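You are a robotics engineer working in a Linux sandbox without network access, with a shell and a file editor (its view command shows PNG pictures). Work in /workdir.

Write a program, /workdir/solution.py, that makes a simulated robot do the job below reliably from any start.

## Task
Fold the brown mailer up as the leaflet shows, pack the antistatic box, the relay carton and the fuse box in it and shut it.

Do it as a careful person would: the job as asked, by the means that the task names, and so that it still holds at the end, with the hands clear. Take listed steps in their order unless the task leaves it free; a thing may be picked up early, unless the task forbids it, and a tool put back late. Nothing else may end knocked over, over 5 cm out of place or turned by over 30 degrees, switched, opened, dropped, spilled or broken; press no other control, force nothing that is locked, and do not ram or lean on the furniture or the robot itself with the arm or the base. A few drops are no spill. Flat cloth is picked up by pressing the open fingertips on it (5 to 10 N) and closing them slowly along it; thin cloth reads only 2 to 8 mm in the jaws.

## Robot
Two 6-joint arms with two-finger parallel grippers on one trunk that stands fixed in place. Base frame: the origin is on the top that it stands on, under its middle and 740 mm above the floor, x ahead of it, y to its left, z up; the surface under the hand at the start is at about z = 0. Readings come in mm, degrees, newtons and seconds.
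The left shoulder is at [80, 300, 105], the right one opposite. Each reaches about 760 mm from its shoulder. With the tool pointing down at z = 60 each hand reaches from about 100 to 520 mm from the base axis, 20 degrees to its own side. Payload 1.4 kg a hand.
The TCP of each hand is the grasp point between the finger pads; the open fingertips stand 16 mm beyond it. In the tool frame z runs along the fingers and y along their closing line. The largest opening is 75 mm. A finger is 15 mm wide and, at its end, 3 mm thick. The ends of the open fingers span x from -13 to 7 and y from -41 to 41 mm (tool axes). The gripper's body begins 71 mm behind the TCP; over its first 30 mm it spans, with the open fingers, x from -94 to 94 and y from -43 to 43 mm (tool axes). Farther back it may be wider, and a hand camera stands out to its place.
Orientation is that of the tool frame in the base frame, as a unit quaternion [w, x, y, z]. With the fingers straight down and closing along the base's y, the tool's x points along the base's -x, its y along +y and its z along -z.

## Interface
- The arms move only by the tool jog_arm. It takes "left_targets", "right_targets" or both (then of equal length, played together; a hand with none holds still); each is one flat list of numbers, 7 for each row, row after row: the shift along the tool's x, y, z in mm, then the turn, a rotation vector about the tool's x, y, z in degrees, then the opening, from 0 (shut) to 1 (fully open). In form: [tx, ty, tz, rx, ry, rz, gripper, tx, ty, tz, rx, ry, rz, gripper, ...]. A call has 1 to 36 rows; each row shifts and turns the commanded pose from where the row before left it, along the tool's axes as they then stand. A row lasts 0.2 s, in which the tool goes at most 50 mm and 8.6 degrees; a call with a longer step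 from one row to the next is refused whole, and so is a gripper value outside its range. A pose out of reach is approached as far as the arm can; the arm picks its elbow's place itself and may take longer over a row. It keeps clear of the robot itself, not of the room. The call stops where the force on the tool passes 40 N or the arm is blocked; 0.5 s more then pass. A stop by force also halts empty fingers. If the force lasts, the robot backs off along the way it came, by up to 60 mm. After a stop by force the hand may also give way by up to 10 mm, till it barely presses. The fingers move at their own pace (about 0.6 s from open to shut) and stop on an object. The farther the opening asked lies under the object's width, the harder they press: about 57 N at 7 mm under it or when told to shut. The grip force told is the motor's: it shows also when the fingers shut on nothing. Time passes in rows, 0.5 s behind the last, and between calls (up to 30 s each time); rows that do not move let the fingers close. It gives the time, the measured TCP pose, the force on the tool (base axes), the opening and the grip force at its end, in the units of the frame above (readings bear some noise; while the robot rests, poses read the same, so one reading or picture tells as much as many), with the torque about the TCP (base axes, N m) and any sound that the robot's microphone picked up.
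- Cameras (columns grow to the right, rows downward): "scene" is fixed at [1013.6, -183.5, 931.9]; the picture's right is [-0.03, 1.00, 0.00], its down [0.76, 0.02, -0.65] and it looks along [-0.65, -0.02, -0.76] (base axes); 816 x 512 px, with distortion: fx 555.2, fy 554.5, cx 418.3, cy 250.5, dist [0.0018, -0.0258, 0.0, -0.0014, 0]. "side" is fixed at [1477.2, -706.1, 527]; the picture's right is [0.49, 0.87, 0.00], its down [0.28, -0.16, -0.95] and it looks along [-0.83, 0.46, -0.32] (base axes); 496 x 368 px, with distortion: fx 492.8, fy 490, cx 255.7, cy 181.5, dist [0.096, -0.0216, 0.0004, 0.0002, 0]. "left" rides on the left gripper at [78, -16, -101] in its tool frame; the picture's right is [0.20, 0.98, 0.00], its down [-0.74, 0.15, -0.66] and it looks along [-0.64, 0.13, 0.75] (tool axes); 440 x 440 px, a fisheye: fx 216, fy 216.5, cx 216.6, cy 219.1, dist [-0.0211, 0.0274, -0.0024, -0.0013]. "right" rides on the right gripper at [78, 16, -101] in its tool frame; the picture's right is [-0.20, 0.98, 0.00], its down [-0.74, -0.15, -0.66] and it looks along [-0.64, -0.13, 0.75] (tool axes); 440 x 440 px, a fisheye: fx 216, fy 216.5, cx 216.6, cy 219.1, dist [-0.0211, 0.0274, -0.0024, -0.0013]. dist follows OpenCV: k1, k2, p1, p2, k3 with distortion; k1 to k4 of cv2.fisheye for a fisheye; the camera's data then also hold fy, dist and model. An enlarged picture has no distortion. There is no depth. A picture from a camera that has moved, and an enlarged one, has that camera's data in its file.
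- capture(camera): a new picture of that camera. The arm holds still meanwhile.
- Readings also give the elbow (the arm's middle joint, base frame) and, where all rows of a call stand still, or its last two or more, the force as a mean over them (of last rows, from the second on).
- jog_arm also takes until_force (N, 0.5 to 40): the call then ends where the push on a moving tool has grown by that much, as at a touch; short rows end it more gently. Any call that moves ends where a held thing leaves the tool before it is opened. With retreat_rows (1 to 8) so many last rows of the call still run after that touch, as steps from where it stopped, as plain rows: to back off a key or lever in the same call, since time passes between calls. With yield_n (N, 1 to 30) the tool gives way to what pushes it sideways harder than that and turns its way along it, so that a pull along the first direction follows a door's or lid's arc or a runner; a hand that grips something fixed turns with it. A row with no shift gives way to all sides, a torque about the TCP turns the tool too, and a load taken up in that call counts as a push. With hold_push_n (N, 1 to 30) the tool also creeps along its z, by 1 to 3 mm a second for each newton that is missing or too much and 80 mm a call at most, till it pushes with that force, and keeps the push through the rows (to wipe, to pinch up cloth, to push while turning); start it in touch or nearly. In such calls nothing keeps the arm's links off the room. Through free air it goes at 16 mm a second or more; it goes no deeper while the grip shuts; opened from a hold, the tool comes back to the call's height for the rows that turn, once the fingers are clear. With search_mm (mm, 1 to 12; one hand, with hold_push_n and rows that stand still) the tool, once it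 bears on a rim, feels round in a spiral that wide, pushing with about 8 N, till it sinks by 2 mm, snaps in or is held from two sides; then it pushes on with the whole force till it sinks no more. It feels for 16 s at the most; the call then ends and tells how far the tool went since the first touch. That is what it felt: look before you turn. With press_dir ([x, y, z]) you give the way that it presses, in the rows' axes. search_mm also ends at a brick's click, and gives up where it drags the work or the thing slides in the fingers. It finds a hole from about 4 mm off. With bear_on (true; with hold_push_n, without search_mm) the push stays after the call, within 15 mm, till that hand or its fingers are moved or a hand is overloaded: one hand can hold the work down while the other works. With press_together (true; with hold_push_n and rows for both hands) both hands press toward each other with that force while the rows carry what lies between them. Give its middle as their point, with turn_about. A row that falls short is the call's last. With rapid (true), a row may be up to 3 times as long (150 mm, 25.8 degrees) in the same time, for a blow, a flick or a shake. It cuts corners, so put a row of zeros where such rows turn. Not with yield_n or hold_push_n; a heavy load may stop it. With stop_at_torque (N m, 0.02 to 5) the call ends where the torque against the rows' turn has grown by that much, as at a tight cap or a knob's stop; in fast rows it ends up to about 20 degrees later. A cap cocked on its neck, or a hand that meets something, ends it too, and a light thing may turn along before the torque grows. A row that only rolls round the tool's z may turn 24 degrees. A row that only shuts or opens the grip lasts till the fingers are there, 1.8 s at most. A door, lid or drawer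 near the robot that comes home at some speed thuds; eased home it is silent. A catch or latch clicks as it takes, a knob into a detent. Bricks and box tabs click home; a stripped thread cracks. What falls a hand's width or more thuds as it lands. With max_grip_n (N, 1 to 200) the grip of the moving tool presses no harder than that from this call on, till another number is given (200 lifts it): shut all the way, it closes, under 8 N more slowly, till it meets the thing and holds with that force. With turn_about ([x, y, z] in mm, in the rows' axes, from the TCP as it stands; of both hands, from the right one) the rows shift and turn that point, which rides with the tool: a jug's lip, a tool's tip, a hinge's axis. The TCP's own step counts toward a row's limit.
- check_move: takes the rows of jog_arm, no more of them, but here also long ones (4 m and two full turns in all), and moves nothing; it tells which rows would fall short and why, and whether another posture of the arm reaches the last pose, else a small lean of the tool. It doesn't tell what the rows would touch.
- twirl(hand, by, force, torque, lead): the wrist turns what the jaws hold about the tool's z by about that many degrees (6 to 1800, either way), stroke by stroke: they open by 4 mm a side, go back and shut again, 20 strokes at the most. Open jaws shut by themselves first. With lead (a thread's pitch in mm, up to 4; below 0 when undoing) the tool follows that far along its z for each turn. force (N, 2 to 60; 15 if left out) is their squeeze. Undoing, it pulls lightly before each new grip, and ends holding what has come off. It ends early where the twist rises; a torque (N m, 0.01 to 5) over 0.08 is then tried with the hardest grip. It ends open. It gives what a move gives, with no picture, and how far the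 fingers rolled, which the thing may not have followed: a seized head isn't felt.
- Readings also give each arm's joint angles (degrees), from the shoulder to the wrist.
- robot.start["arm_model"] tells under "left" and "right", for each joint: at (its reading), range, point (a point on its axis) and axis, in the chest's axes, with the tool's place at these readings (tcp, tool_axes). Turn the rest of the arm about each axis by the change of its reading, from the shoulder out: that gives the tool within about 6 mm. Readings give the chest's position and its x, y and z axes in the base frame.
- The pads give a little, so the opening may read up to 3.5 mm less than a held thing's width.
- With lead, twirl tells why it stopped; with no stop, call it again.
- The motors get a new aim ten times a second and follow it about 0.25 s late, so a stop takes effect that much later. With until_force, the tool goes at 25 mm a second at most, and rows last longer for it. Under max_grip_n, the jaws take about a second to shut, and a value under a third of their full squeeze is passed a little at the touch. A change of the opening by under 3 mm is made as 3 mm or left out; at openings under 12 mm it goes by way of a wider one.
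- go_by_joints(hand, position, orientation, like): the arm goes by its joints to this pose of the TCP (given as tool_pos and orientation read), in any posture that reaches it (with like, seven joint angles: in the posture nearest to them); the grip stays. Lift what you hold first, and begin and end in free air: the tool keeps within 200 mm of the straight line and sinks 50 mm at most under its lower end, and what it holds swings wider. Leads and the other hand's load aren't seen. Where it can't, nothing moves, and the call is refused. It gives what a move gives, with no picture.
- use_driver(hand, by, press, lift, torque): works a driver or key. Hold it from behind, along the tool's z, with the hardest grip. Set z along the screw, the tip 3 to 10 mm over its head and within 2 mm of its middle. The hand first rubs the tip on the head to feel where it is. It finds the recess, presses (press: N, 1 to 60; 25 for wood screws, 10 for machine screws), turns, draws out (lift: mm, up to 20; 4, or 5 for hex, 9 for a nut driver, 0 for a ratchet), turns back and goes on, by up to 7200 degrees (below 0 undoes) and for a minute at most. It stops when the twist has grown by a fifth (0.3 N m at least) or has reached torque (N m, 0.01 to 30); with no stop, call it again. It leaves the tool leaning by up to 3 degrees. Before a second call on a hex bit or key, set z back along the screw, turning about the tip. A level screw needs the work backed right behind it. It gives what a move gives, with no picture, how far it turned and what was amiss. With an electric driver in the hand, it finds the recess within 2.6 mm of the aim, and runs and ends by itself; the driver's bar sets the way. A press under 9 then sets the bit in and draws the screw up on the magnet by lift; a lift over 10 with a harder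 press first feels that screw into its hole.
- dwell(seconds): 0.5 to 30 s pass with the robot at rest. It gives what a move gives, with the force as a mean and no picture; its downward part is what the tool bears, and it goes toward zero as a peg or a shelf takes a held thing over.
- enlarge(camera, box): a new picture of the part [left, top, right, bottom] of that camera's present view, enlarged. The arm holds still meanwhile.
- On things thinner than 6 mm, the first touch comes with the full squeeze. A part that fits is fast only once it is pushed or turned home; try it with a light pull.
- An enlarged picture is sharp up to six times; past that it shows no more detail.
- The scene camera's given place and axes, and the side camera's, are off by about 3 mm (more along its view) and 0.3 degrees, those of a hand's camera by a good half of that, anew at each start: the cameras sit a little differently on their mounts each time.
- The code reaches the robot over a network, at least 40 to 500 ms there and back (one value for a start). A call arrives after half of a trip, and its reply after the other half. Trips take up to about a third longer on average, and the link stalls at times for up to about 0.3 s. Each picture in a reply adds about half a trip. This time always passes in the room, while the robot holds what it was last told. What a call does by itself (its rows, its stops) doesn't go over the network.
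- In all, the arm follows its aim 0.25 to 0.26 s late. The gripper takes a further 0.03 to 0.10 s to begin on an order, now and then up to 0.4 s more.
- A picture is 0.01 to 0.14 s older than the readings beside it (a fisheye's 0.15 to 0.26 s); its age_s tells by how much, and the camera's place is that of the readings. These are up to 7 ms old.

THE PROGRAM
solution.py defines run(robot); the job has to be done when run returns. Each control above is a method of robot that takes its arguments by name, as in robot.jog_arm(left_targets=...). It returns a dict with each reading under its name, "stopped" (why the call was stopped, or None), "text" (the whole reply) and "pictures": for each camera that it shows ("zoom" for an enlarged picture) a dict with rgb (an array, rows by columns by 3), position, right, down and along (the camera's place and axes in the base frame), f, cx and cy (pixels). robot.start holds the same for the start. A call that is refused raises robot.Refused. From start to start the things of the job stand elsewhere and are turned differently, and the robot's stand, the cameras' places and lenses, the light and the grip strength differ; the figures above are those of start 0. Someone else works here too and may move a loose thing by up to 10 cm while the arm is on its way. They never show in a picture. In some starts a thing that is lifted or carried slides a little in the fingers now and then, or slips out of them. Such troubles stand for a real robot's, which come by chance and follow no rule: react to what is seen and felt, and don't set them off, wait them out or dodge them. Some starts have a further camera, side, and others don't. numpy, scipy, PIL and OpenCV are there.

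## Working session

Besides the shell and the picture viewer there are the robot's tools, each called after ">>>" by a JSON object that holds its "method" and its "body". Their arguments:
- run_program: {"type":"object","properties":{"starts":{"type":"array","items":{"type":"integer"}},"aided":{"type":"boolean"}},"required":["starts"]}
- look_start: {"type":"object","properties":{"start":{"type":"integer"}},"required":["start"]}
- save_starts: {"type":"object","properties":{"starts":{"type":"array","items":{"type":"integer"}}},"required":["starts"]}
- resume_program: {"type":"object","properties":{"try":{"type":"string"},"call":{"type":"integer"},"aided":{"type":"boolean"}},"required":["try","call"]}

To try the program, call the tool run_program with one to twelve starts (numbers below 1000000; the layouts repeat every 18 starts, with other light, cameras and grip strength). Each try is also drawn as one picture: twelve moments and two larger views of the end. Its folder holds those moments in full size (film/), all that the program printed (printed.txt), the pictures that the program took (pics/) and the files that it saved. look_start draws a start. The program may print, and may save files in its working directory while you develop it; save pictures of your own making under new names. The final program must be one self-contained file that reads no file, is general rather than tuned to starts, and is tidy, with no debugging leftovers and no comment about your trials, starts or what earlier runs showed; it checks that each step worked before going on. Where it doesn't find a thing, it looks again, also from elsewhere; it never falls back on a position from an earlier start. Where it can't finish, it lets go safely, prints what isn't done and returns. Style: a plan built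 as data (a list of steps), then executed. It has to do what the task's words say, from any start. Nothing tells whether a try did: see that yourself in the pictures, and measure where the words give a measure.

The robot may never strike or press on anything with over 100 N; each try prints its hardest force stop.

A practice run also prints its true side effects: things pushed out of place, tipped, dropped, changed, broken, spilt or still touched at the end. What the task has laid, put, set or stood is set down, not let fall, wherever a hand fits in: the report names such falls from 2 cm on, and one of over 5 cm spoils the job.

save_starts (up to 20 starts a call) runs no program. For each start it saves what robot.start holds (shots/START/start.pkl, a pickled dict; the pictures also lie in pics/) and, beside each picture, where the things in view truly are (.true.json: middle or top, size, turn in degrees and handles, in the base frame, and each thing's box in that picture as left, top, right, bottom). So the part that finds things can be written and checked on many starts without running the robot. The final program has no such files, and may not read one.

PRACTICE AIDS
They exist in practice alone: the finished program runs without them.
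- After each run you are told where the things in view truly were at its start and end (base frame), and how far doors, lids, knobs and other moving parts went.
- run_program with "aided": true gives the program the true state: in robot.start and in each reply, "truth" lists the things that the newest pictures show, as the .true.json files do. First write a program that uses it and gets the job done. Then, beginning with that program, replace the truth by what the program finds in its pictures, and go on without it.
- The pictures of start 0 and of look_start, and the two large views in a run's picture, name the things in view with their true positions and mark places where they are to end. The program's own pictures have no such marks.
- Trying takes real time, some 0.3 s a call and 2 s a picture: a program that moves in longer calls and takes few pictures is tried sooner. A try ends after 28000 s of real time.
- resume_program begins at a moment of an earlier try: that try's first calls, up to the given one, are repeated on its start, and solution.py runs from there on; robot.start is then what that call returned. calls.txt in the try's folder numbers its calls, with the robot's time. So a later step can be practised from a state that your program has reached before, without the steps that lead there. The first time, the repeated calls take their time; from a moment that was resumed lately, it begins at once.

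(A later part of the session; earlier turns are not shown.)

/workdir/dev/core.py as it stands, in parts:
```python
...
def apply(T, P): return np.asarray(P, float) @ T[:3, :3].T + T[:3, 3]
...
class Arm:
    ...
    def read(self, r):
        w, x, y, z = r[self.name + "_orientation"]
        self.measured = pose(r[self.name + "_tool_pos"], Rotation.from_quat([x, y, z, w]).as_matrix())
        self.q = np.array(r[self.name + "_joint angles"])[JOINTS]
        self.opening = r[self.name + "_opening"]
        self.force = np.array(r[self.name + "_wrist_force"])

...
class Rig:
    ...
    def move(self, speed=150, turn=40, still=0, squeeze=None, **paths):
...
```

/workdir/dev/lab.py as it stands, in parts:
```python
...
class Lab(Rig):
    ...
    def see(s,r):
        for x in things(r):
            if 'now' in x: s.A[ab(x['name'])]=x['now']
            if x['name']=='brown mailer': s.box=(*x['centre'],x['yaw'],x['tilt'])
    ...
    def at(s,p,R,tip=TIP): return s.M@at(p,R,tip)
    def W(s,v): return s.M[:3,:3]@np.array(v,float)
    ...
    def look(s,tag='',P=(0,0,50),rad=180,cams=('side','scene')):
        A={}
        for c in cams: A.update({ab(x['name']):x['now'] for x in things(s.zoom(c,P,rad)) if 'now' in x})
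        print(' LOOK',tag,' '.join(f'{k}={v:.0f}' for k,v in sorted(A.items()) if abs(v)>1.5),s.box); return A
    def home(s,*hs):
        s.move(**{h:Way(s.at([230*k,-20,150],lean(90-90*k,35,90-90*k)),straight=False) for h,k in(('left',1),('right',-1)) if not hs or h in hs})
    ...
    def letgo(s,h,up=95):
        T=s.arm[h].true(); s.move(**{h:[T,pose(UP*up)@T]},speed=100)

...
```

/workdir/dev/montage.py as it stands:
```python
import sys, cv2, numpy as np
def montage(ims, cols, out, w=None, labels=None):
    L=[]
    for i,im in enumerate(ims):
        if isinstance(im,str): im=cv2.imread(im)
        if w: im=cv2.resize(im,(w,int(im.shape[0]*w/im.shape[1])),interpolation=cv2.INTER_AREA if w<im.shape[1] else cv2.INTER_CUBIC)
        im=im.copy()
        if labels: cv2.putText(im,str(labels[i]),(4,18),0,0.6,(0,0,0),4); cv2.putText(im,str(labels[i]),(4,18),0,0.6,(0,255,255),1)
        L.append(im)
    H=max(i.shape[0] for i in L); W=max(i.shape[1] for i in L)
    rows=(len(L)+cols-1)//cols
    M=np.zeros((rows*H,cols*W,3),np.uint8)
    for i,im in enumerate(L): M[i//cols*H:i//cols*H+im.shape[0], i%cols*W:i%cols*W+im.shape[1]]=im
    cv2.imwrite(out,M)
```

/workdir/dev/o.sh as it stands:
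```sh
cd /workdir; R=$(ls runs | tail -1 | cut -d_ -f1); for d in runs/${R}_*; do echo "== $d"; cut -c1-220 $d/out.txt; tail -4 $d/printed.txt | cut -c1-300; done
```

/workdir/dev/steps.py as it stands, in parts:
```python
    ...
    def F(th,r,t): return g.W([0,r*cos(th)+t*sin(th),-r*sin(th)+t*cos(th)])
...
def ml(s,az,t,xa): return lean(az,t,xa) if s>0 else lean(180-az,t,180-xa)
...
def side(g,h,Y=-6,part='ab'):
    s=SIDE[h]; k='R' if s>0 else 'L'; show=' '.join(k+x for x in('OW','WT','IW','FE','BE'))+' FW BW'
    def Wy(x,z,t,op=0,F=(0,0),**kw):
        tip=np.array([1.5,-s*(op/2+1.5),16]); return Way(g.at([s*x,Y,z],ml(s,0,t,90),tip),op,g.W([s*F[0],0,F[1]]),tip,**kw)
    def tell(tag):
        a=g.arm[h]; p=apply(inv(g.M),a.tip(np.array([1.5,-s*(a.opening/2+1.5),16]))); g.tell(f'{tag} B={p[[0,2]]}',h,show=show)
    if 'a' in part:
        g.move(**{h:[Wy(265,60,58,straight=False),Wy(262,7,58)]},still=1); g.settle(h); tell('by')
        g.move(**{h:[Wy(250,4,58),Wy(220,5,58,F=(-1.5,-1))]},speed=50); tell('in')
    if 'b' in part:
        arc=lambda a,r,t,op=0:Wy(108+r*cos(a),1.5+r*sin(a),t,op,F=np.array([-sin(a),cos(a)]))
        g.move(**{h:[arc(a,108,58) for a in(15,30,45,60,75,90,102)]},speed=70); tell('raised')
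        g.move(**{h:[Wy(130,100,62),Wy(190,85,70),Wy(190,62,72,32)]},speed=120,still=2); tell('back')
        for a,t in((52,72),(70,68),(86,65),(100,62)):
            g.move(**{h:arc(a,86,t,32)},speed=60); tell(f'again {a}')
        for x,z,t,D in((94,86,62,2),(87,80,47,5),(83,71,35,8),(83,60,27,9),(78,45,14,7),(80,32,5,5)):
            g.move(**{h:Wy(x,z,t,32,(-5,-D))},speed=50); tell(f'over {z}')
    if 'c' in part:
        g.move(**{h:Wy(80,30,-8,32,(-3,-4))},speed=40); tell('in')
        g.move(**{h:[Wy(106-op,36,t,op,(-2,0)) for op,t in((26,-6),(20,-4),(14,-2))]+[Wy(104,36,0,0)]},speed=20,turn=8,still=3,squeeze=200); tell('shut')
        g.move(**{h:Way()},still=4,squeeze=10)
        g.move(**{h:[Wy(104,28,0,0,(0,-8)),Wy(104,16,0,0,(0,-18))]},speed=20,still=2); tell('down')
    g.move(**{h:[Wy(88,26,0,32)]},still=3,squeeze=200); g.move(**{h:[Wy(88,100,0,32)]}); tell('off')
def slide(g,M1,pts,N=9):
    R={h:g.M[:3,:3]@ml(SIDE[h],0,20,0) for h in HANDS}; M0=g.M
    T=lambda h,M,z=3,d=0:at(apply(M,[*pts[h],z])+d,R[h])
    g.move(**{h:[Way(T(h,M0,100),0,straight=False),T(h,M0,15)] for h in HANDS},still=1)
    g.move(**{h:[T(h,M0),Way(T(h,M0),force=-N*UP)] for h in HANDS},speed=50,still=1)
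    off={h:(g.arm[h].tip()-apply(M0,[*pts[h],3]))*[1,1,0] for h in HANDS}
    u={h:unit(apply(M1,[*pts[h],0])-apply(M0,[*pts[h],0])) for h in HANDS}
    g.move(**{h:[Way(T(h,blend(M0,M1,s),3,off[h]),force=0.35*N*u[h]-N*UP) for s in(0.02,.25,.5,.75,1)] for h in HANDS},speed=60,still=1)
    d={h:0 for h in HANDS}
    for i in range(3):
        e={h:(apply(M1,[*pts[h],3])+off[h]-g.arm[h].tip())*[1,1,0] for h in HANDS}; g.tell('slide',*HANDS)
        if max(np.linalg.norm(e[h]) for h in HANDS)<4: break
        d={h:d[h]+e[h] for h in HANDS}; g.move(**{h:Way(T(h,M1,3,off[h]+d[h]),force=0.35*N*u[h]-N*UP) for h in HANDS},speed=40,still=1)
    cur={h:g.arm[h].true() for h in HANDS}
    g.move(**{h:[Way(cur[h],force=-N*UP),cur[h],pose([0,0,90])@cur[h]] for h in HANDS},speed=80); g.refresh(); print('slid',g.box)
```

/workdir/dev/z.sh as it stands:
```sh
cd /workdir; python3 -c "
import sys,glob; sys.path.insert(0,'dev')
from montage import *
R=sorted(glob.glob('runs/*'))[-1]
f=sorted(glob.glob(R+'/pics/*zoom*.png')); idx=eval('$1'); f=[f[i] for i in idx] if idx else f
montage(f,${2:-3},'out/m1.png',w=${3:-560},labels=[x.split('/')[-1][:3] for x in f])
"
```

```bash
cd /workdir; sh dev/o.sh | cut -c1-150
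```

```text
== runs/039_start0
in B=[-75.4  35.9] t=397 | r (-93,-9,38) e(4,-3,5) P(1.6,-0.2,-4.1) o33 | LOW=90 LWT=100 LIW=45 LFE=90 LBE=90 FW=88 BW=87 box(0,0,2) 0
  NOTE 398.7 stopped in row 2 (right hand): the held thing left the tool; the commanded pose is now the measured one
shut B=[-98.8  40.4] t=404 | r (-105,-8,40) e(1,-2,4) P(0.1,0.3,-2.0) o8 | LOW=90 LWT=68 LIW=112 LFE=90 LBE=90 FW=87 BW=87 box(-1,0,2) 0
down B=[-100.    35.9] t=410 | r (-106,-7,36) e(-0,-1,20) P(1.1,-0.3,-27.9) o8 | LOW=90 LWT=68 LIW=112 LFE=90 LBE=90 FW=87 BW=87 box(-1,0,2) 0
off B=[-84.5  98.8] t=413 | r (-102,-5,98) e(4,1,-2) P(-1.2,-0.2,0.9) o32 | LOW=51 LWT=53 LIW=62 LFE=85 LBE=85 FW=87 BW=87 box(-1,0,2) 0
 LOOK  LBE=85 LFE=85 LIW=62 LOW=50 LWT=53 RFE=90 RIW=100 RLW=5 ROW=90 RWT=79 (357.0, -36.0, 2.0, 90.0, 0)
```

```bash
cd /workdir; tail -13 runs/039_start0/calls.txt | head -9; cat > solution.py <<'E'
import sys; sys.path.insert(0,'/workdir/dev')
from steps import *
@guarded
def run(g):
    h='right'; s=-1; Y=-6; show='LOW LWT LIW'
    def Wy(x,z,t,op=0,F=(0,0),**kw):
        tip=np.array([1.5,-s*(op/2+1.5),16]); return Way(g.at([s*x,Y,z],ml(s,0,t,90),tip),op,g.W([s*F[0],0,F[1]]),tip,**kw)
    pr=lambda t:(g.tell(t,h,show=show),print(g.reading['right_finger_force'],g.reading['right_opening'],g.reading['right_wrist_force'],g.reading['right_torque']))
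    pr('0')
    g.move(**{h:Way()},still=4,squeeze=10); pr('light')
    g.move(**{h:Wy(104,28,0,0,(0,-8))},speed=20); pr('a')
    g.move(**{h:Wy(104,22,0,0,(0,-14))},speed=20); pr('b')
    g.move(**{h:Way()},still=4,squeeze=6); pr('lighter')
    g.move(**{h:Wy(104,16,0,0,(0,-18))},speed=20); pr('c')
    g.look()
E
```

```text
260 396.3 s jog_arm
261 397.3 s jog_arm
262 398.7 s jog_arm
263 399.9 s jog_arm
264 403.9 s jog_arm
265 405.5 s jog_arm
266 409.8 s jog_arm
267 411.4 s jog_arm
268 412.6 s jog_arm
```

>>> {"method": "resume_program", "body": {"try": "039_start0", "call": 264, "aided": true}}

```text
start 0: the program ran to its end; ended at 412 s after 7 calls; force stops 0; side effects: spares mailer is still touched; spares mailer left side is still touched; spares mailer left inner is still touched; picture: runs/040_start0/film.png
truly, at the start (base frame, mm): brown mailer middle [294.0, -70.0, 2.0], turned 100.0 degrees; antistatic box middle [561.0, -452.0, 9.0], turned -44.0 degrees; brown mailer inside top [290.0, -71.0, 3.0], turned 100.0 degrees; relay carton middle [516.0, -112.0, 9.0], turned 39.0 degrees; fuse box middle [452.0, -293.0, 9.0], turned -65.0 degrees; brown mailer left inner wall middle [331.0, -283.0, 2.0], turned to 0.0 degrees (shut 90.0, open 0.0); brown mailer left wall top middle [325.0, -247.0, 2.0], turned to 0.0 degrees (shut 90.0, open 0.0); brown mailer left front ear middle [415.0, -186.0, 2.0], turned to -0.0 degrees (shut 90.0, open 0.0); brown mailer left outer wall middle [318.0, -210.0, 2.0], turned to 0.0 degrees (shut 90.0, open 0.0); brown mailer left back ear middle [219.0, -220.0, 2.0], turned to 0.0 degrees (shut 90.0, open 0.0); brown mailer right inner wall middle [257.0, 144.0, 2.0], turned to 0.0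 degrees (shut 90.0, open 0.0); brown mailer right front ear middle [368.0, 80.0, 2.0], turned to -0.0 degrees (shut 90.0, open 0.0); brown mailer right wall top middle [263.0, 107.0, 2.0], turned to 0.0 degrees (shut 90.0, open 0.0); brown mailer front wall middle [393.0, -53.0, 2.0], turned to 0.0 degrees (shut 90.0, open 0.0); brown mailer right outer wall middle [269.0, 71.0, 2.0], turned to 0.0 degrees (shut 90.0, open 0.0); brown mailer left lid wing middle [117.0, -225.0, 2.0], turned to 0.0 degrees (shut 90.0, open 0.0)
truly, at the end (base frame, mm): brown mailer middle [358.0, -37.0, 2.0], turned 90.0 degrees; antistatic box middle [561.0, -452.0, 9.0], turned -44.0 degrees; brown mailer inside top [354.0, -37.0, 3.0], turned 90.0 degrees; relay carton middle [574.0, -108.0, 9.0], turned 40.0 degrees; fuse box middle [503.0, -290.0, 9.0], turned -81.0 degrees; brown mailer left wall top middle [358.0, -142.0, 71.0], turned to 68.3 degrees (shut 90.0, open 0.0); brown mailer left inner wall middle [358.0, -139.0, 38.0], turned to 111.7 degrees (shut 90.0, open 0.0); brown mailer left outer wall middle [358.0, -145.0, 36.0], turned to 90.0 degrees (shut 90.0, open 0.0); brown mailer left front ear middle [396.0, -142.0, 36.0], turned to 89.6 degrees (shut 90.0, open 0.0); brown mailer right inner wall middle [358.0, 65.0, 37.0], turned to 100.2 degrees (shut 90.0, open 0.0); brown mailer left back ear middle [319.0, -142.0, 36.0], turned to 89.6 degrees (shut 90.0, open 0.0); brown mailer right outer wall middle [358.0, 72.0, 36.0], turned to 89.7 degrees (shut 90.0, open 0.0); brown mailer right back ear middle [320.0, 69.0, 36.0], turned to 89.6 degrees (shut 90.0, open 0.0); brown mailer right front ear middle [396.0, 68.0, 36.0], turned to 89.6 degrees (shut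 90.0, open 0.0); brown mailer right wall top middle [358.0, 69.0, 70.0], turned to 79.1 degrees (shut 90.0, open 0.0); brown mailer back wall middle [289.0, -37.0, 36.0], turned to 86.9 degrees (shut 90.0, open 0.0)
truly, parts that move: brown mailer left inner wall turns from 90 (shut) to 0 (open) degrees: 0 at the start, 0 to 111.8 on the way, 111.7 at the end; brown mailer left wall top turns from 90 (shut) to 0 (open) degrees: 0 at the start, 0 to 99.5 on the way, 68.3 at the end; brown mailer left front ear turns from 90 (shut) to 0 (open) degrees: -0 at the start, -0 to 89.6 on the way, 89.6 at the end; brown mailer left outer wall turns from 90 (shut) to 0 (open) degrees: 0 at the start, 0 to 90.4 on the way, 90 at the end; brown mailer left back ear turns from 90 (shut) to 0 (open) degrees: 0 at the start, 0 to 90 on the way, 89.6 at the end; brown mailer right inner wall turns from 90 (shut) to 0 (open) degrees: 0 at the start, 0 to 100.2 on the way, 100.2 at the end; brown mailer right front ear turns from 90 (shut) to 0 (open) degrees: -0 at the start, -0 to 89.6 on the way, 89.6 at the end; brown mailer right wall top turns from 90 (shut) to 0 (open) degrees: 0 at the start, 0 to 79.1 on the way, 79.1 at the end
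```

```bash
cd /workdir; sh dev/o.sh | cut -c1-150; sh dev/z.sh "[0,1]" 2 700
```

```text
== runs/040_start0
0 t=404 | r (-104,-8,40) e(1,-2,4) P(0.1,0.3,-2.0) o8 | LOW=90 LWT=68 LIW=112 box(-1,0,2) 0
39.5 8.5 [1.8, 0.4, 4.4] [-0.2, 0.13, 0.07]
light t=406 | r (-104,-8,40) e(1,-2,4) P(0.1,0.3,-2.0) o8 | LOW=90 LWT=68 LIW=112 box(-1,0,2) 0
39.8 8.5 [1.9, -0.1, 4.4] [-0.21, 0.1, 0.06]
a t=408 | r (-104,-8,39) e(1,-2,11) P(0.6,0.1,-13.4) o8 | LOW=90 LWT=68 LIW=112 box(-1,0,2) 0
39.6 8.5 [0.9, -0.3, 15.4] [-0.22, 0.01, 0.03]
b t=409 | r (-105,-8,38) e(0,-2,16) P(0.9,-0.1,-22.2) o8 | LOW=90 LWT=68 LIW=112 box(-1,0,2) 0
40.1 8.5 [1.9, 1.1, 24.3] [-0.38, -0.08, 0.07]
lighter t=411 | r (-105,-8,38) e(1,-2,16) P(0.9,-0.1,-22.1) o8 | LOW=90 LWT=68 LIW=112 box(-1,0,2) 0
39.8 8.5 [1.9, 0.1, 24.0] [-0.31, -0.04, 0.05]
c t=412 | r (-105,-7,35) e(0,-1,19) P(1.0,-0.3,-27.6) o8 | LOW=90 LWT=68 LIW=112 box(-1,0,2) 0
40.2 8.5 [-0.3, -0.9, 27.8] [-0.38, -0.1, 0.05]
 LOOK  BW=87 FW=87 LBE=90 LFE=90 LIW=112 LOW=90 LWT=68 RBE=90 RFE=90 RIW=100 ROW=90 RWT=79 (358.0, -37.0, 2.0, 90.0, 0)
```

```bash
cd /workdir; cat > solution.py <<'E'
import sys; sys.path.insert(0,'/workdir/dev')
from steps import *
@guarded
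def run(g):
    h='right'; s=-1; Y=-6; show='LOW LWT LIW'
    def Wy(x,z,t,op=0,F=(0,0),**kw):
        tip=np.array([1.5,-s*(op/2+1.5),16]); return Way(g.at([s*x,Y,z],ml(s,0,t,90),tip),op,g.W([s*F[0],0,F[1]]),tip,**kw)
    pr=lambda t:(g.tell(t,h,show=show),print(g.reading['right_finger_force'],g.reading['right_opening'],g.reading['right_wrist_force'],g.reading['right_torque']))
    g.move(**{h:Way(grip=8)},still=4); pr('light')
    g.move(**{h:Wy(100,34,0,8,(0,-8))},speed=20); pr('a')
    g.move(**{h:Wy(100,26,0,8,(0,-14))},speed=20); pr('b')
    g.move(**{h:Wy(100,16,0,8,(0,-18))},speed=20); pr('c')
    g.move(**{h:Wy(100,20,0,8)},speed=50)
    g.move(**{h:Way(grip=0)},still=4,squeeze=200); pr('full')
    g.move(**{h:Way(grip=0)},still=4,squeeze=10); pr('cap')
    g.move(**{h:[Wy(88,26,0,32)]},still=3,squeeze=200); g.move(**{h:[Wy(88,100,0,32)]}); g.letgo('left'); g.home(); g.look()
E
```

```text
(no output)
```

>>> {"method": "resume_program", "body": {"try": "039_start0", "call": 264, "aided": true}}

```text
start 0: the program ran to its end; ended at 424 s after 13 calls; force stops 0; side effects: none; picture: runs/041_start0/film.png
truly, at the start (base frame, mm): brown mailer middle [294.0, -70.0, 2.0], turned 100.0 degrees; antistatic box middle [561.0, -452.0, 9.0], turned -44.0 degrees; brown mailer inside top [290.0, -71.0, 3.0], turned 100.0 degrees; relay carton middle [516.0, -112.0, 9.0], turned 39.0 degrees; fuse box middle [452.0, -293.0, 9.0], turned -65.0 degrees; brown mailer left inner wall middle [331.0, -283.0, 2.0], turned to 0.0 degrees (shut 90.0, open 0.0); brown mailer left wall top middle [325.0, -247.0, 2.0], turned to 0.0 degrees (shut 90.0, open 0.0); brown mailer left front ear middle [415.0, -186.0, 2.0], turned to -0.0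 degrees (shut 90.0, open 0.0); brown mailer left outer wall middle [318.0, -210.0, 2.0], turned to 0.0 degrees (shut 90.0, open 0.0); brown mailer left back ear middle [219.0, -220.0, 2.0], turned to 0.0 degrees (shut 90.0, open 0.0); brown mailer right inner wall middle [257.0, 144.0, 2.0], turned to 0.0 degrees (shut 90.0, open 0.0); brown mailer right front ear middle [368.0, 80.0, 2.0], turned to -0.0 degrees (shut 90.0, open 0.0); brown mailer right wall top middle [263.0, 107.0, 2.0], turned to 0.0 degrees (shut 90.0, open 0.0); brown mailer front wall middle [393.0, -53.0, 2.0], turned to 0.0 degrees (shut 90.0, open 0.0); brown mailer right outer wall middle [269.0, 71.0, 2.0], turned to 0.0 degrees (shut 90.0, open 0.0); brown mailer left lid wing middle [117.0, -225.0, 2.0], turned to 0.0 degrees (shut 90.0, open 0.0)
truly, at the end (base frame, mm): brown mailer middle [358.0, -36.0, 2.0], turned 90.0 degrees; antistatic box middle [561.0, -452.0, 9.0], turned -44.0 degrees; brown mailer inside top [354.0, -36.0, 3.0], turned 90.0 degrees; relay carton middle [574.0, -108.0, 9.0], turned 40.0 degrees; fuse box middle [503.0, -290.0, 9.0], turned -81.0 degrees; brown mailer left wall top middle [357.0, -187.0, 57.0], turned to 53.0 degrees (shut 90.0, open 0.0); brown mailer left inner wall middle [357.0, -154.0, 69.0], turned to 62.6 degrees (shut 90.0, open 0.0); brown mailer left lid wing middle [268.0, -159.0, 132.0], turned to 0.0 degrees (shut 90.0, open 0.0); brown mailer right lid wing middle [270.0, 86.0, 133.0], turned to 5.3 degrees (shut 90.0, open 0.0); brown mailer right wall top middle [358.0, 69.0, 70.0], turned to 79.1 degrees (shut 90.0, open 0.0); brown mailer left outer wall middle [357.0, -166.0, 28.0], turned to 50.0 degrees (shut 90.0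, open 0.0); brown mailer left front ear middle [396.0, -144.0, 36.0], turned to 84.9 degrees (shut 90.0, open 0.0); brown mailer right outer wall middle [358.0, 72.0, 36.0], turned to 89.7 degrees (shut 90.0, open 0.0); brown mailer right front ear middle [396.0, 69.0, 36.0], turned to 89.6 degrees (shut 90.0, open 0.0); brown mailer right inner wall middle [358.0, 65.0, 37.0], turned to 100.2 degrees (shut 90.0, open 0.0); brown mailer right back ear middle [320.0, 69.0, 36.0], turned to 89.6 degrees (shut 90.0, open 0.0)
truly, parts that move: brown mailer left inner wall turns from 90 (shut) to 0 (open) degrees: 0 at the start, 0 to 111.7 on the way, 62.6 at the end; brown mailer left wall top turns from 90 (shut) to 0 (open) degrees: 0 at the start, 0 to 99.5 on the way, 53 at the end; brown mailer left front ear turns from 90 (shut) to 0 (open) degrees: -0 at the start, -0 to 84.9 on the way, 84.9 at the end; brown mailer left outer wall turns from 90 (shut) to 0 (open) degrees: 0 at the start, 0 to 90.4 on the way, 50 at the end; brown mailer left back ear turns from 90 (shut) to 0 (open) degrees: 0 at the start, 0 to 90 on the way, 84.8 at the end; brown mailer right inner wall turns from 90 (shut) to 0 (open) degrees: 0 at the start, 0 to 100.2 on the way, 100.2 at the end; brown mailer right front ear turns from 90 (shut) to 0 (open) degrees: -0 at the start, -0 to 89.6 on the way, 89.6 at the end; brown mailer right wall top turns from 90 (shut) to 0 (open) degrees: 0 at the start, 0 to 79.1 on the way, 79.1 at the end
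```

```bash
cd /workdir; sh dev/o.sh | cut -c1-150; sh dev/z.sh "[0,1]" 2 700
```

```text
== runs/041_start0
light t=406 | r (-104,-8,40) e(1,-2,4) P(0.1,0.3,-2.0) o8 | LOW=90 LWT=68 LIW=112 box(-1,0,2) 0
39.8 8.5 [1.9, -0.1, 4.4] [-0.21, 0.1, 0.06]
a t=407 | r (-105,-9,39) e(0,-3,5) P(0.1,0.3,-10.6) o8 | LOW=90 LWT=68 LIW=112 box(-1,0,2) 0
39.6 8.5 [-1.7, -1.1, 10.5] [-0.19, 0.05, 0.02]
b t=409 | r (-106,-9,38) e(-0,-3,12) P(0.4,0.1,-20.0) o8 | LOW=90 LWT=68 LIW=112 box(-1,0,2) 0
39.4 8.5 [-2.2, 0.3, 20.4] [-0.29, -0.15, 0.05]
c t=411 | r (-105,-6,33) e(0,-0,17) P(0.7,-0.2,-26.9) o8 | LOW=90 LWT=68 LIW=112 box(-1,0,2) 0
40.1 8.5 [0.5, 0.2, 27.1] [-0.31, 0.08, 0.13]
full t=414 | r (-105,-9,39) e(1,-3,19) P(0.8,0.5,-9.6) o8 | LOW=90 LWT=68 LIW=112 box(-1,0,2) 0
40.2 8.5 [-1.8, -0.4, 10.0] [-0.36, -0.17, 0.03]
cap t=415 | r (-105,-9,39) e(1,-3,19) P(0.8,0.4,-9.3) o8 | LOW=90 LWT=68 LIW=112 box(-1,0,2) 0
40.5 8.5 [-1.0, 0.1, 8.5] [-0.32, -0.16, 0.03]
 LOOK  LBE=85 LFE=85 LIW=63 LOW=50 LWT=53 RBE=90 RFE=90 RIW=100 RLW=5 ROW=90 RWT=79 (358.0, -36.0, 2.0, 90.0, 0)
```

```bash
cd /workdir; cat > solution.py <<'E'
import sys; sys.path.insert(0,'/workdir/dev')
from steps import *
@guarded
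def run(g):
    h='right'
    for op,N in((0,10),(11,200),(8,200),(13,200),(0,200),(0,10),(0,200),(7,200),(0,200),(13,200),(0,10),(0,20),(0,10),(15,200),(8,200),(15,200),(7,200),(15,200),(0,14)):
        t=g.reading['t']; Rig.move(g,**{h:Way(grip=op)},still=5,squeeze=N); g.see(g.reading); r=g.reading
        print(op,N,'->',r['right_opening'],r['right_finger_force'],round(r['t']-t,1),round(g.A['LWT']),round(g.A['LIW']),r['stopped'],[l for l in r['text'].split('\n') if not l.startswith(('t:','left_','right_','chest','truth','stops so far'))])
E
```

```text
(no output)
```

>>> {"method": "resume_program", "body": {"try": "039_start0", "call": 264, "aided": true}}

```text
start 0: the program ran to its end; ended at 440 s after 19 calls; force stops 0; side effects: spares mailer is still touched; spares mailer lid is still touched; spares mailer left side is still touched; spares mailer left inner is still touched; picture: runs/042_start0/film.png
truly, at the start (base frame, mm): brown mailer middle [294.0, -70.0, 2.0], turned 100.0 degrees; antistatic box middle [561.0, -452.0, 9.0], turned -44.0 degrees; brown mailer inside top [290.0, -71.0, 3.0], turned 100.0 degrees; relay carton middle [516.0, -112.0, 9.0], turned 39.0 degrees; fuse box middle [452.0, -293.0, 9.0], turned -65.0 degrees; brown mailer left inner wall middle [331.0, -283.0, 2.0], turned to 0.0 degrees (shut 90.0, open 0.0); brown mailer left wall top middle [325.0, -247.0, 2.0], turned to 0.0 degrees (shut 90.0, open 0.0); brown mailer left front ear middle [415.0, -186.0, 2.0], turned to -0.0 degrees (shut 90.0, open 0.0); brown mailer left outer wall middle [318.0, -210.0, 2.0], turned to 0.0 degrees (shut 90.0, open 0.0); brown mailer left back ear middle [219.0, -220.0, 2.0], turned to 0.0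 degrees (shut 90.0, open 0.0); brown mailer right inner wall middle [257.0, 144.0, 2.0], turned to 0.0 degrees (shut 90.0, open 0.0); brown mailer right front ear middle [368.0, 80.0, 2.0], turned to -0.0 degrees (shut 90.0, open 0.0); brown mailer right wall top middle [263.0, 107.0, 2.0], turned to 0.0 degrees (shut 90.0, open 0.0); brown mailer front wall middle [393.0, -53.0, 2.0], turned to 0.0 degrees (shut 90.0, open 0.0); brown mailer right outer wall middle [269.0, 71.0, 2.0], turned to 0.0 degrees (shut 90.0, open 0.0); brown mailer left lid wing middle [117.0, -225.0, 2.0], turned to 0.0 degrees (shut 90.0, open 0.0)
truly, at the end (base frame, mm): brown mailer middle [358.0, -36.0, 2.0], turned 90.0 degrees; antistatic box middle [561.0, -452.0, 9.0], turned -44.0 degrees; brown mailer inside top [354.0, -36.0, 3.0], turned 90.0 degrees; relay carton middle [574.0, -108.0, 9.0], turned 40.0 degrees; fuse box middle [503.0, -290.0, 9.0], turned -81.0 degrees; brown mailer left wall top middle [358.0, -142.0, 71.0], turned to 73.3 degrees (shut 90.0, open 0.0); brown mailer left inner wall middle [358.0, -134.0, 38.0], turned to 99.2 degrees (shut 90.0, open 0.0); brown mailer left outer wall middle [358.0, -145.0, 36.0], turned to 89.6 degrees (shut 90.0, open 0.0); brown mailer right inner wall middle [358.0, 65.0, 37.0], turned to 100.3 degrees (shut 90.0, open 0.0); brown mailer left back ear middle [320.0, -141.0, 36.0], turned to 89.6 degrees (shut 90.0, open 0.0); brown mailer right outer wall middle [358.0, 72.0, 36.0], turned to 89.7 degrees (shut 90.0, open 0.0); brown mailer right back ear middle [320.0, 69.0, 35.0], turned to 89.6 degrees (shut 90.0, open 0.0); brown mailer right wall top middle [358.0, 69.0, 70.0], turned to 79.0 degrees (shut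 90.0, open 0.0); brown mailer back wall middle [290.0, -36.0, 36.0], turned to 87.6 degrees (shut 90.0, open 0.0); brown mailer front wall middle [426.0, -36.0, 35.0], turned to 87.7 degrees (shut 90.0, open 0.0); brown mailer left lid wing middle [269.0, -159.0, 133.0], turned to 0.0 degrees (shut 90.0, open 0.0)
truly, parts that move: brown mailer left inner wall turns from 90 (shut) to 0 (open) degrees: 0 at the start, 0 to 111.7 on the way, 99.2 at the end; brown mailer left wall top turns from 90 (shut) to 0 (open) degrees: 0 at the start, 0 to 99.5 on the way, 73.3 at the end; brown mailer left front ear turns from 90 (shut) to 0 (open) degrees: -0 at the start, -0 to -0 on the way, -0 at the end; brown mailer left outer wall turns from 90 (shut) to 0 (open) degrees: 0 at the start, 0 to 90.4 on the way, 89.6 at the end; brown mailer left back ear turns from 90 (shut) to 0 (open) degrees: 0 at the start, 0 to 90 on the way, 89.6 at the end; brown mailer right inner wall turns from 90 (shut) to 0 (open) degrees: 0 at the start, 0 to 100.3 on the way, 100.3 at the end; brown mailer right front ear turns from 90 (shut) to 0 (open) degrees: -0 at the start, -0 to -0 on the way, -0 at the end; brown mailer right wall top turns from 90 (shut) to 0 (open) degrees: 0 at the start, 0 to 79.1 on the way, 79 at the end
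```

```bash
cd /workdir; sh dev/o.sh | cut -c1-250
```

```text
== runs/042_start0
0 10 -> 8.5 39.8 1.9 68 112 None ["right joints allow a turn about the tool's z of: [100.0, -140.0]"]
11 200 -> 11.6 9.8 1.8 71 103 None ["right joints allow a turn about the tool's z of: [100.0, -140.0]"]
8 200 -> 10.2 17.6 2.0 69 107 None ["right joints allow a turn about the tool's z of: [100.0, -140.0]"]
13 200 -> 11.9 7.9 1.8 72 101 None ["right joints allow a turn about the tool's z of: [100.0, -140.0]"]
0 200 -> 8.5 48.1 2.0 69 111 None ["right joints allow a turn about the tool's z of: [100.0, -140.0]"]
0 10 -> 8.8 13.7 1.8 69 111 None ["right joints allow a turn about the tool's z of: [100.0, -140.0]"]
0 200 -> 8.5 57.3 1.8 69 111 None ["right joints allow a turn about the tool's z of: [100.0, -140.0]"]
7 200 -> 8.8 14.2 1.8 69 111 None ["right joints allow a turn about the tool's z of: [100.0, -140.0]"]
0 200 -> 8.5 57.4 1.8 69 111 None ["right joints allow a turn about the tool's z of: [100.0, -140.0]"]
13 200 -> 12.9 2.9 2.0 74 98 None ["right joints allow a turn about the tool's z of: [100.0, -140.0]"]
0 10 -> 12.2 8.3 2.0 72 101 None ["right joints allow a turn about the tool's z of: [100.0, -140.0]"]
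0 20 -> 11.6 19.0 1.8 71 103 None ["right joints allow a turn about the tool's z of: [100.0, -140.0]"]
0 10 -> 11.6 11.7 1.8 71 103 None ["right joints allow a turn about the tool's z of: [100.0, -140.0]"]
15 200 -> 15.0 1.2 2.0 72 96 None ["right joints allow a turn about the tool's z of: [100.0, -140.0]"]
8 200 -> 11.6 34.2 1.8 71 101 None ["right joints allow a turn about the tool's z of: [100.0, -140.0]"]
15 200 -> 15.0 2.2 1.8 73 96 None ["right joints allow a turn about the tool's z of: [100.0, -140.0]"]
7 200 -> 11.6 33.4 1.8 71 102 None ["right joints allow a turn about the tool's z of: [100.0, -140.0]"]
15 200 -> 15.0 1.7 1.8 74 95 None ["right joints allow a turn about the tool's z of: [100.0, -140.0]"]
0 14 -> 12.2 13.2 2.2 73 99 None ["right joints allow a turn about the tool's z of: [100.0, -140.0]"]
```

```bash
cd /workdir
python3 - <<'E'
s=open('dev/steps.py').read()
a=s.index("    if 'c' in part:"); b=s.index("def slide(")
new='''    if 'c' in part:
        a=g.arm[h]; ff=lambda:g.reading[h+'_finger_force']
        g.move(**{h:[Wy(80,24,0,32,(-3,-5)),Wy(82,18,-6,32,(-3,-4))]},speed=40); tell('in')
        for i in range(4):
            g.move(**{h:Way(grip=0 if i%2==0 else max(0.8,a.opening-9))},still=3,squeeze=200); tell(f'shut {ff()}')
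            if i==0: g.move(**{h:Wy(104,26,0,0)},speed=40); tell(f'up {ff()}')
            if a.opening<9.6: break
        w=a.opening
        for d in(1.5,2.0,2.6):
            g.move(**{h:Way(grip=w-d)},still=4); print('light',ff())
            if ff()<24: break
        op=a.grip; z=apply(inv(g.M),a.tip())[2]
        g.move(**{h:[Wy(104-op/2,z-2,0,op,(0,-ff())),Wy(104-op/2,12,0,op,(0,-1.5*ff()))]},speed=25,still=2); tell('down')
    g.move(**{h:[Wy(88,20,0,32)]},still=3); g.move(**{h:[Wy(88,100,0,32)]}); tell('off')
'''
open('dev/steps.py','w').write(s[:a]+new+s[b:])
E
cat > solution.py <<'E'
import sys; sys.path.insert(0,'/workdir/dev')
from steps import *
@guarded
def run(g):
    side(g,'right',part='c'); g.letgo('left'); g.home(); g.look()
E
```

```text
(no output)
```

>>> {"method": "resume_program", "body": {"try": "038_start0", "call": 260, "aided": true}}

```text
start 0: the program ran to its end; ended at 415 s after 11 calls; force stops 0; side effects: none; picture: runs/043_start0/film.png
truly, at the start (base frame, mm): brown mailer middle [294.0, -70.0, 2.0], turned 100.0 degrees; antistatic box middle [561.0, -452.0, 9.0], turned -44.0 degrees; brown mailer inside top [290.0, -71.0, 3.0], turned 100.0 degrees; relay carton middle [516.0, -112.0, 9.0], turned 39.0 degrees; fuse box middle [452.0, -293.0, 9.0], turned -65.0 degrees; brown mailer left inner wall middle [331.0, -283.0, 2.0], turned to 0.0 degrees (shut 90.0, open 0.0); brown mailer left wall top middle [325.0, -247.0, 2.0], turned to 0.0 degrees (shut 90.0, open 0.0); brown mailer left front ear middle [415.0, -186.0, 2.0], turned to -0.0 degrees (shut 90.0, open 0.0); brown mailer left outer wall middle [318.0, -210.0, 2.0], turned to 0.0 degrees (shut 90.0, open 0.0); brown mailer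 left back ear middle [219.0, -220.0, 2.0], turned to 0.0 degrees (shut 90.0, open 0.0); brown mailer right inner wall middle [257.0, 144.0, 2.0], turned to 0.0 degrees (shut 90.0, open 0.0); brown mailer right front ear middle [368.0, 80.0, 2.0], turned to -0.0 degrees (shut 90.0, open 0.0); brown mailer right wall top middle [263.0, 107.0, 2.0], turned to 0.0 degrees (shut 90.0, open 0.0); brown mailer front wall middle [393.0, -53.0, 2.0], turned to 0.0 degrees (shut 90.0, open 0.0); brown mailer right outer wall middle [269.0, 71.0, 2.0], turned to 0.0 degrees (shut 90.0, open 0.0); brown mailer left lid wing middle [117.0, -225.0, 2.0], turned to 0.0 degrees (shut 90.0, open 0.0)
truly, at the end (base frame, mm): brown mailer middle [359.0, -35.0, 2.0], turned 90.0 degrees; antistatic box middle [561.0, -452.0, 9.0], turned -44.0 degrees; brown mailer inside top [355.0, -35.0, 3.0], turned 90.0 degrees; relay carton middle [574.0, -108.0, 9.0], turned 40.0 degrees; fuse box middle [503.0, -290.0, 9.0], turned -81.0 degrees; brown mailer right lid wing middle [274.0, 88.0, 133.0], turned to 5.3 degrees (shut 90.0, open 0.0); brown mailer left lid wing middle [271.0, -157.0, 133.0], turned to 0.0 degrees (shut 90.0, open 0.0); brown mailer right wall top middle [359.0, 70.0, 70.0], turned to 78.7 degrees (shut 90.0, open 0.0); brown mailer left wall top middle [359.0, -140.0, 70.0], turned to 80.0 degrees (shut 90.0, open 0.0); brown mailer right outer wall middle [359.0, 74.0, 36.0], turned to 89.7 degrees (shut 90.0, open 0.0); brown mailer right front ear middle [396.0, 70.0, 35.0], turned to 89.6 degrees (shut 90.0, open 0.0); brown mailer right inner wall middle [359.0, 67.0, 37.0], turned to 100.6 degrees (shut 90.0, open 0.0); brown mailer left outer wall middle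 [359.0, -143.0, 36.0], turned to 89.7 degrees (shut 90.0, open 0.0); brown mailer left front ear middle [396.0, -140.0, 35.0], turned to 89.6 degrees (shut 90.0, open 0.0); brown mailer left inner wall middle [359.0, -136.0, 37.0], turned to 99.3 degrees (shut 90.0, open 0.0); brown mailer lid middle [272.0, -35.0, 132.0], turned to -16.2 degrees (shut 90.0, open 0.0)
truly, parts that move: brown mailer left inner wall turns from 90 (shut) to 0 (open) degrees: 0 at the start, 0 to 116.8 on the way, 99.3 at the end; brown mailer left wall top turns from 90 (shut) to 0 (open) degrees: 0 at the start, 0 to 99.5 on the way, 80 at the end; brown mailer left front ear turns from 90 (shut) to 0 (open) degrees: -0 at the start, -0 to 89.6 on the way, 89.6 at the end; brown mailer left outer wall turns from 90 (shut) to 0 (open) degrees: 0 at the start, 0 to 90.4 on the way, 89.7 at the end; brown mailer left back ear turns from 90 (shut) to 0 (open) degrees: 0 at the start, 0 to 90 on the way, 89.6 at the end; brown mailer right inner wall turns from 90 (shut) to 0 (open) degrees: 0 at the start, 0 to 100.6 on the way, 100.6 at the end; brown mailer right front ear turns from 90 (shut) to 0 (open) degrees: -0 at the start, -0 to 89.6 on the way, 89.6 at the end; brown mailer right wall top turns from 90 (shut) to 0 (open) degrees: 0 at the start, 0 to 79.1 on the way, 78.7 at the end
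```

```bash
cd /workdir; sh dev/o.sh | cut -c1-250; sh dev/z.sh "[0,1]" 2 700
```

```text
== runs/043_start0
in B=[-74.9  28.9] t=398 | r (-92,-9,30) e(7,-3,10) P(1.4,-0.3,-6.4) o32 | LOW=90 LWT=100 LIW=49 LBE=90 FW=88 BW=87 box(0,0,2) 0
shut 57.1 B=[-95.1  30.1] t=399 | r (-101,-9,31) e(-2,-3,11) P(2.1,-0.5,-6.8) o10 | LOW=90 LWT=70 LIW=110 LBE=90 FW=87 BW=87 box(1,-1,2) 0
up 53.7 B=[-98.3  31.4] t=401 | r (-104,-10,31) e(2,-4,5) P(-0.2,-0.2,-0.5) o8 | LOW=90 LWT=63 LIW=117 LBE=90 FW=87 BW=87 box(1,-1,2) 0
light 14.5
  NOTE 406.2 heard: click, click
down B=[-99.2  25.8] t=406 | r (-105,-9,26) e(0,-3,14) P(0.1,-0.6,-26.2) o9 | LOW=90 LWT=80 LIW=100 LBE=90 FW=88 BW=87 box(1,-1,2) 0
off B=[-89.  104.3] t=409 | r (-107,-8,104) e(-1,-2,4) P(-0.3,-0.3,0.4) o32 | LOW=90 LWT=80 LIW=99 LBE=90 FW=89 BW=89 box(1,-1,2) 0
 LOOK  LBE=90 LFE=90 LIW=99 LOW=90 LWT=80 RBE=90 RFE=90 RIW=101 RLW=5 ROW=90 RWT=79 (359.0, -35.0, 2.0, 90.0, 0)
```

View /workdir/out/m1.png

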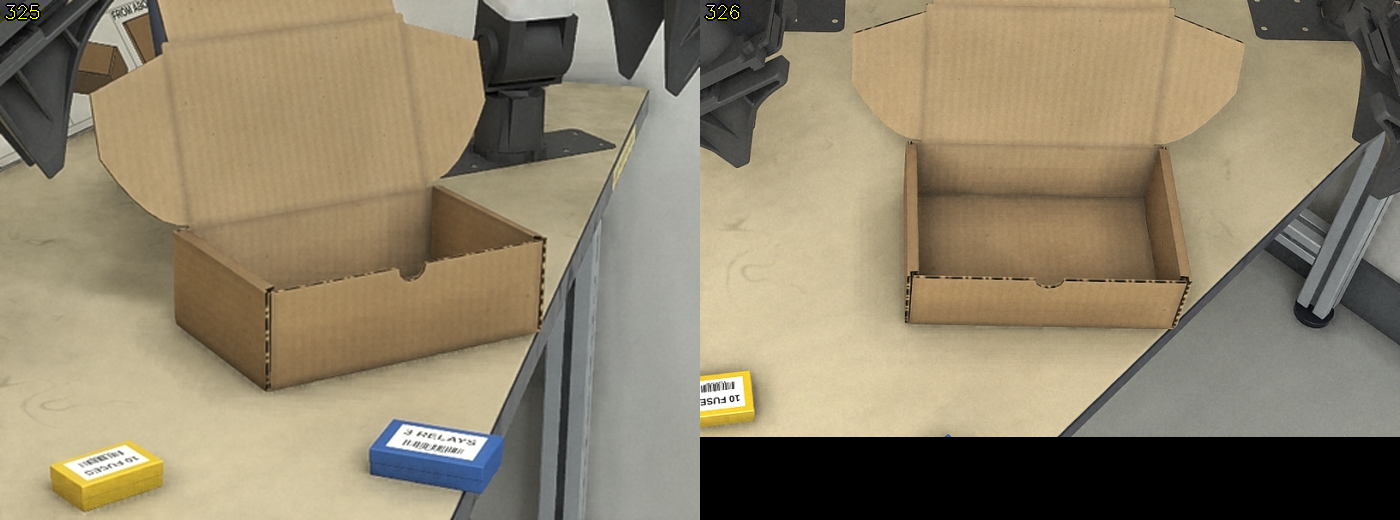

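```bash
cd /workdir; tail -3 runs/043_start0/calls.txt; cat dev/ops.py; cat runs/018_start0/solution.py; cat runs/015_start0/solution.py
```

```text
269 414.6 s jog_arm
270 414.7 s enlarge
271 414.9 s enlarge
from rig import *
from model import lean,frame,tf,place,sin,cos
Z=np.array([0,0,1.])
def W(g,v): return g.M[:3,:3]@np.array(v,float)
def tipof(g,h,tip=TIP): return tf(inv(g.M)@g.true(h),tip)
def slide(g,M1,pts,N=9):
    R={h:g.M[:3,:3]@lean(0 if h=='left' else 180,15,0 if h=='left' else 180) for h in H}; M0=g.M
    T=lambda h,M,z=3,d=0:pose(tf(M,[*pts[h],z])+d-R[h]@TIP,R[h])
    g.sync(); g.tfree(**{h:[(T(h,M0,90),0),T(h,M0,15)] for h in H})
    g.tgo(**{h:[T(h,M0),g.push(h,T(h,M0),[0,0,-N])] for h in H},v=40,still=1)
    off={h:(tf(g.true(h),TIP)-tf(M0,[*pts[h],3]))*[1,1,0] for h in H}; print('off',off)
    u={h:tf(M1,[*pts[h],0])-tf(M0,[*pts[h],0]) for h in H}; u={h:u[h]/np.linalg.norm(u[h]) for h in H}
    g.tgo(**{h:[g.push(h,T(h,blend(M0,M1,s),3,off[h]),0.3*N*u[h]-N*Z) for s in(0.05,.25,.5,.75,1)] for h in H},v=60,still=1)
    d={h:0 for h in H}
    for i in range(4):
        e={h:(tf(M1,[*pts[h],3])+off[h]-tf(g.true(h),TIP))*[1,1,0] for h in H}; print('err',e,angles(g.r))
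        if max(np.linalg.norm(e[h]) for h in H)<3: break
        d={h:d[h]+e[h] for h in H}; g.tgo(**{h:g.push(h,T(h,M1,3,off[h]+d[h]),0.3*N*u[h]-N*Z) for h in H},v=40,still=1)
    cur={h:g.true(h) for h in H}
    g.tgo(**{h:[g.push(h,cur[h],-N*Z),cur[h],pose([0,0,60])@cur[h]] for h in H},v=80); g.fromtruth(g.r); print('slid',angles(g.r))
def pry(g,h,e,n,xdir,side=0,G=8,N=14,top=40,B=-68):
    e=np.array([*e,0.]); n=np.array([*n,0.]); t=np.cross(Z,n); t*=np.sign(t@np.array([*xdir,0]))
    R=axes(-Z*cos(side)-t*sin(side),t); sg=np.sign(R[:,1]@n); ax=np.cross(n,Z); x=7 if side>10 else 1.5
    def P(th,dB,zB,op): tb=np.array([x,-sg*(op/2+1.5),16]); return g.at(e+n*dB+Z*zB,rot(ax*th)@R,tb),tb
    def tell(tag):
        T=inv(g.M)@g.true(h); op=g.r[h+'_opening']; a=tf(T,[x,sg*op/2,16])-e; b=tf(T,[x,-sg*(op/2+1.5),16])-e; F=g.M[:3,:3].T@g.force(h)
        print(f"  {tag}: A d={a@n:.1f} z={a[2]:.1f} B d={b@n:.1f} z={b[2]:.1f} op={op} grip={g.r[h+'_finger_force']} Fn={F@n:.1f} Fz={F[2]:.1f} {angles(g.r)}")
    g.sync(h); g.tfree(**{h:[(P(-2,B,70,75)[0],1),P(-2,B,12,75)[0]]})
    T,tb=P(-3,B,3,75); g.tgo(**{h:[T,g.push(h,T,-N*Z,np.array([x,0,16]))]},v=40,still=2); tell('down')
    T,tb=P(-3,B,3,66); g.tgo(**{h:[(g.push(h,T,-N*Z,np.array([x,0,16])),0)]},v=40,still=8,max_grip_n=G); tell('shut')
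    for th in range(10,top+1,10):
        T,tb=P(th,B,3,66); g.tgo(**{h:g.push(h,T,-N*Z,tb)},v=60,w=30); tell(f'tilt {th}')
    g.go(**{h:(None,1)},still=3); tell('open'); g.tgo(**{h:[P(top,B,10,66)[0],P(top,B-7,50,66)[0],P(0,B-7,90,66)[0]]}); tell('off'); g.fromtruth(g.r)
def hold(g,h,p,R,N=20):
    g.sync(h); g.tfree(**{h:[(g.at([*p,70],R),0),g.at([*p,13],R)]}); T=g.at([*p,3],R); g.tgo(**{h:[T,g.push(h,T,-N*Z)]},v=40,still=1); g.tell('hold',h)
def letgo(g,h,up=70):
    T=g.true(h); g.tgo(**{h:[T,pose(Z*up)@T]},v=80)
def allang(g,rad=260):
    A={}
    for c in('side','scene'):
        r=g.zoom(c,g.M[:3,3]+[-20,0,60],rad); t=r['truth']; t=t['things'] if isinstance(t,dict) else t
        for x in t:
            if 'now' in x: A[''.join(w[0] for w in x['name'].split()[2:]).upper()]=round(x['now'])
    print('  ALL',' '.join(f'{k}={v}' for k,v in sorted(A.items())),angles(r).split('box')[-1]); return A
def home(g,**kw):
    g.sync(); g.tgo(**{h:g.at([230*s,-20,170],lean(90-90*s,25,90-90*s)) for h,s in(('left',1),('right',-1)) if not kw or h in kw})
def front(g,h,X=-65,N=22):
    R=lean(180,35,180) if h=='right' else lean(0,35,0)
    def P(th):
        if th<=90: return [X,-66.6-67.5*cos(th)-4.5+6*cos(th),max(3,1.5+67.5*sin(th)-15)]
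        return [X,-66.6-53*cos(th)-4.5*sin(th),1.5+53*sin(th)-3*cos(th)]
    g.sync(h); p=np.array(P(15))-[0,16,0]
    g.tfree(**{h:[(g.at(p+[0,0,80],R),0),g.at(p+[0,0,1],R)]}); g.tell('by',h)
    for th in(15,30,45,60,75,90,105,120,135,150):
        g.tgo(**{h:g.at(P(th),R)},v=50); g.tell(f'front {th}',h)
    T=g.at(P(160),R); g.tgo(**{h:g.push(h,T,N*W(g,[0,sin(160),cos(160)]))},v=40,still=12); g.tell('press',h); allang(g)
    g.tgo(**{h:[g.at(P(th),R) for th in(150,120,90)]+[g.at(np.array(P(90))+[0,-15,50],R)]},v=80)
import sys; sys.path.insert(0,'/workdir/dev')
from ops import *
def run(robot):
    out=open('out.txt','w'); sys.stdout=out
    g=True_(robot,OFF0); g.M=place(386,-69,99)
    def G(w,th,lid=0,d=140): return g.M@frame('wing+',{'back':th,'wing+':w,'lid':lid})@pose((d,200,1.5),axes((-1,0,0),(0,-1,0)))
    for i in range(3):
        g.go(left=g.aim['left'],still=4); g.tell(f'wait {i}','left')
    g.go(left=pose([0,0,110])@g.aim['left'],v=80); g.tell('up','left'); g.sync('left')
    for th,lid,w in((120,10,-5),(100,0,0),(90,-20,15),(90,-40,25),(90,-60,40),(85,-30,20)):
        g.tgo(left=G(w,th,lid),v=80,w=30); g.tell(f'roll {th} {lid} {w}','left'); allang(g)
    g.tgo(left=(None,0.5),still=3); g.tgo(left=g.true('left')@pose((0,0,-60))); allang(g)
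    letgo(g,'right'); allang(g)
    g.save(); out.close()
import sys; sys.path.insert(0,'/workdir/dev')
from ops import *
def run(robot):
    out=open('out.txt','w'); sys.stdout=out
    g=True_(robot,OFF0); g.M=pose([293.7,-70.2,0],rot([0,0,99.9]))
    g.go(left=tool([250,430,150],35),right=tool([250,-430,150],-35)); g.zoom('scene',[250,-70,0],330)
    slide(g,place(385,-65,101),{'left':(145,0),'right':(-145,0)})
    g.go(left=tool([300,330,150],10))
    pry(g,'right',(155.4,207),(1,0),(0,-1),top=60)
    hold(g,'right',(-170,-10),lean(180,35,90))
    def G(w,d,gap=0,th=0,lid=0): return g.M@frame('wing+',{'back':th,'wing+':w,'lid':lid})@pose((d,200,1.5+gap),axes((-1,0,0),(0,-1,0)))
    # scoop
    E=g.M@frame('wing+',{'wing+':27})@[155.4,200,1.5,1]; R=G(52,0)[:3,:3]; n=R[:,1]*np.sign(R[2,1])
    S=lambda d:pose(E[:3]+R[:,2]*(d-16)+n*10,R)
    g.sync('left'); g.tfree(left=[(pose(Z*60)@S(-20),0.5),S(-12)]); g.tfree(left=S(17),v=50); g.tell('in','left'); g.zoom('scene',E[:3],120)
    g.tgo(left=[G(40,154,10),G(55,154,15),G(55,140,8)],v=40); g.tell('lift','left')
    g.tgo(left=(G(55,140),0),still=5,max_grip_n=200); g.tell('pinch','left'); g.zoom('scene',E[:3],150)
    for th,w in((15,55),(30,45),(45,35),(60,25),(75,15),(90,5),(105,0),(120,-5),(135,-10),(150,-15),(160,-20),(170,-25)):
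        g.tgo(left=G(w,140,0,th),v=80,w=30); g.tell(f'roll {th} {w}','left','right')
        if th in(45,90,135,170): g.zoom('scene',g.M[:3,3]+[-30,0,60],250)
    g.save(); out.close()
```

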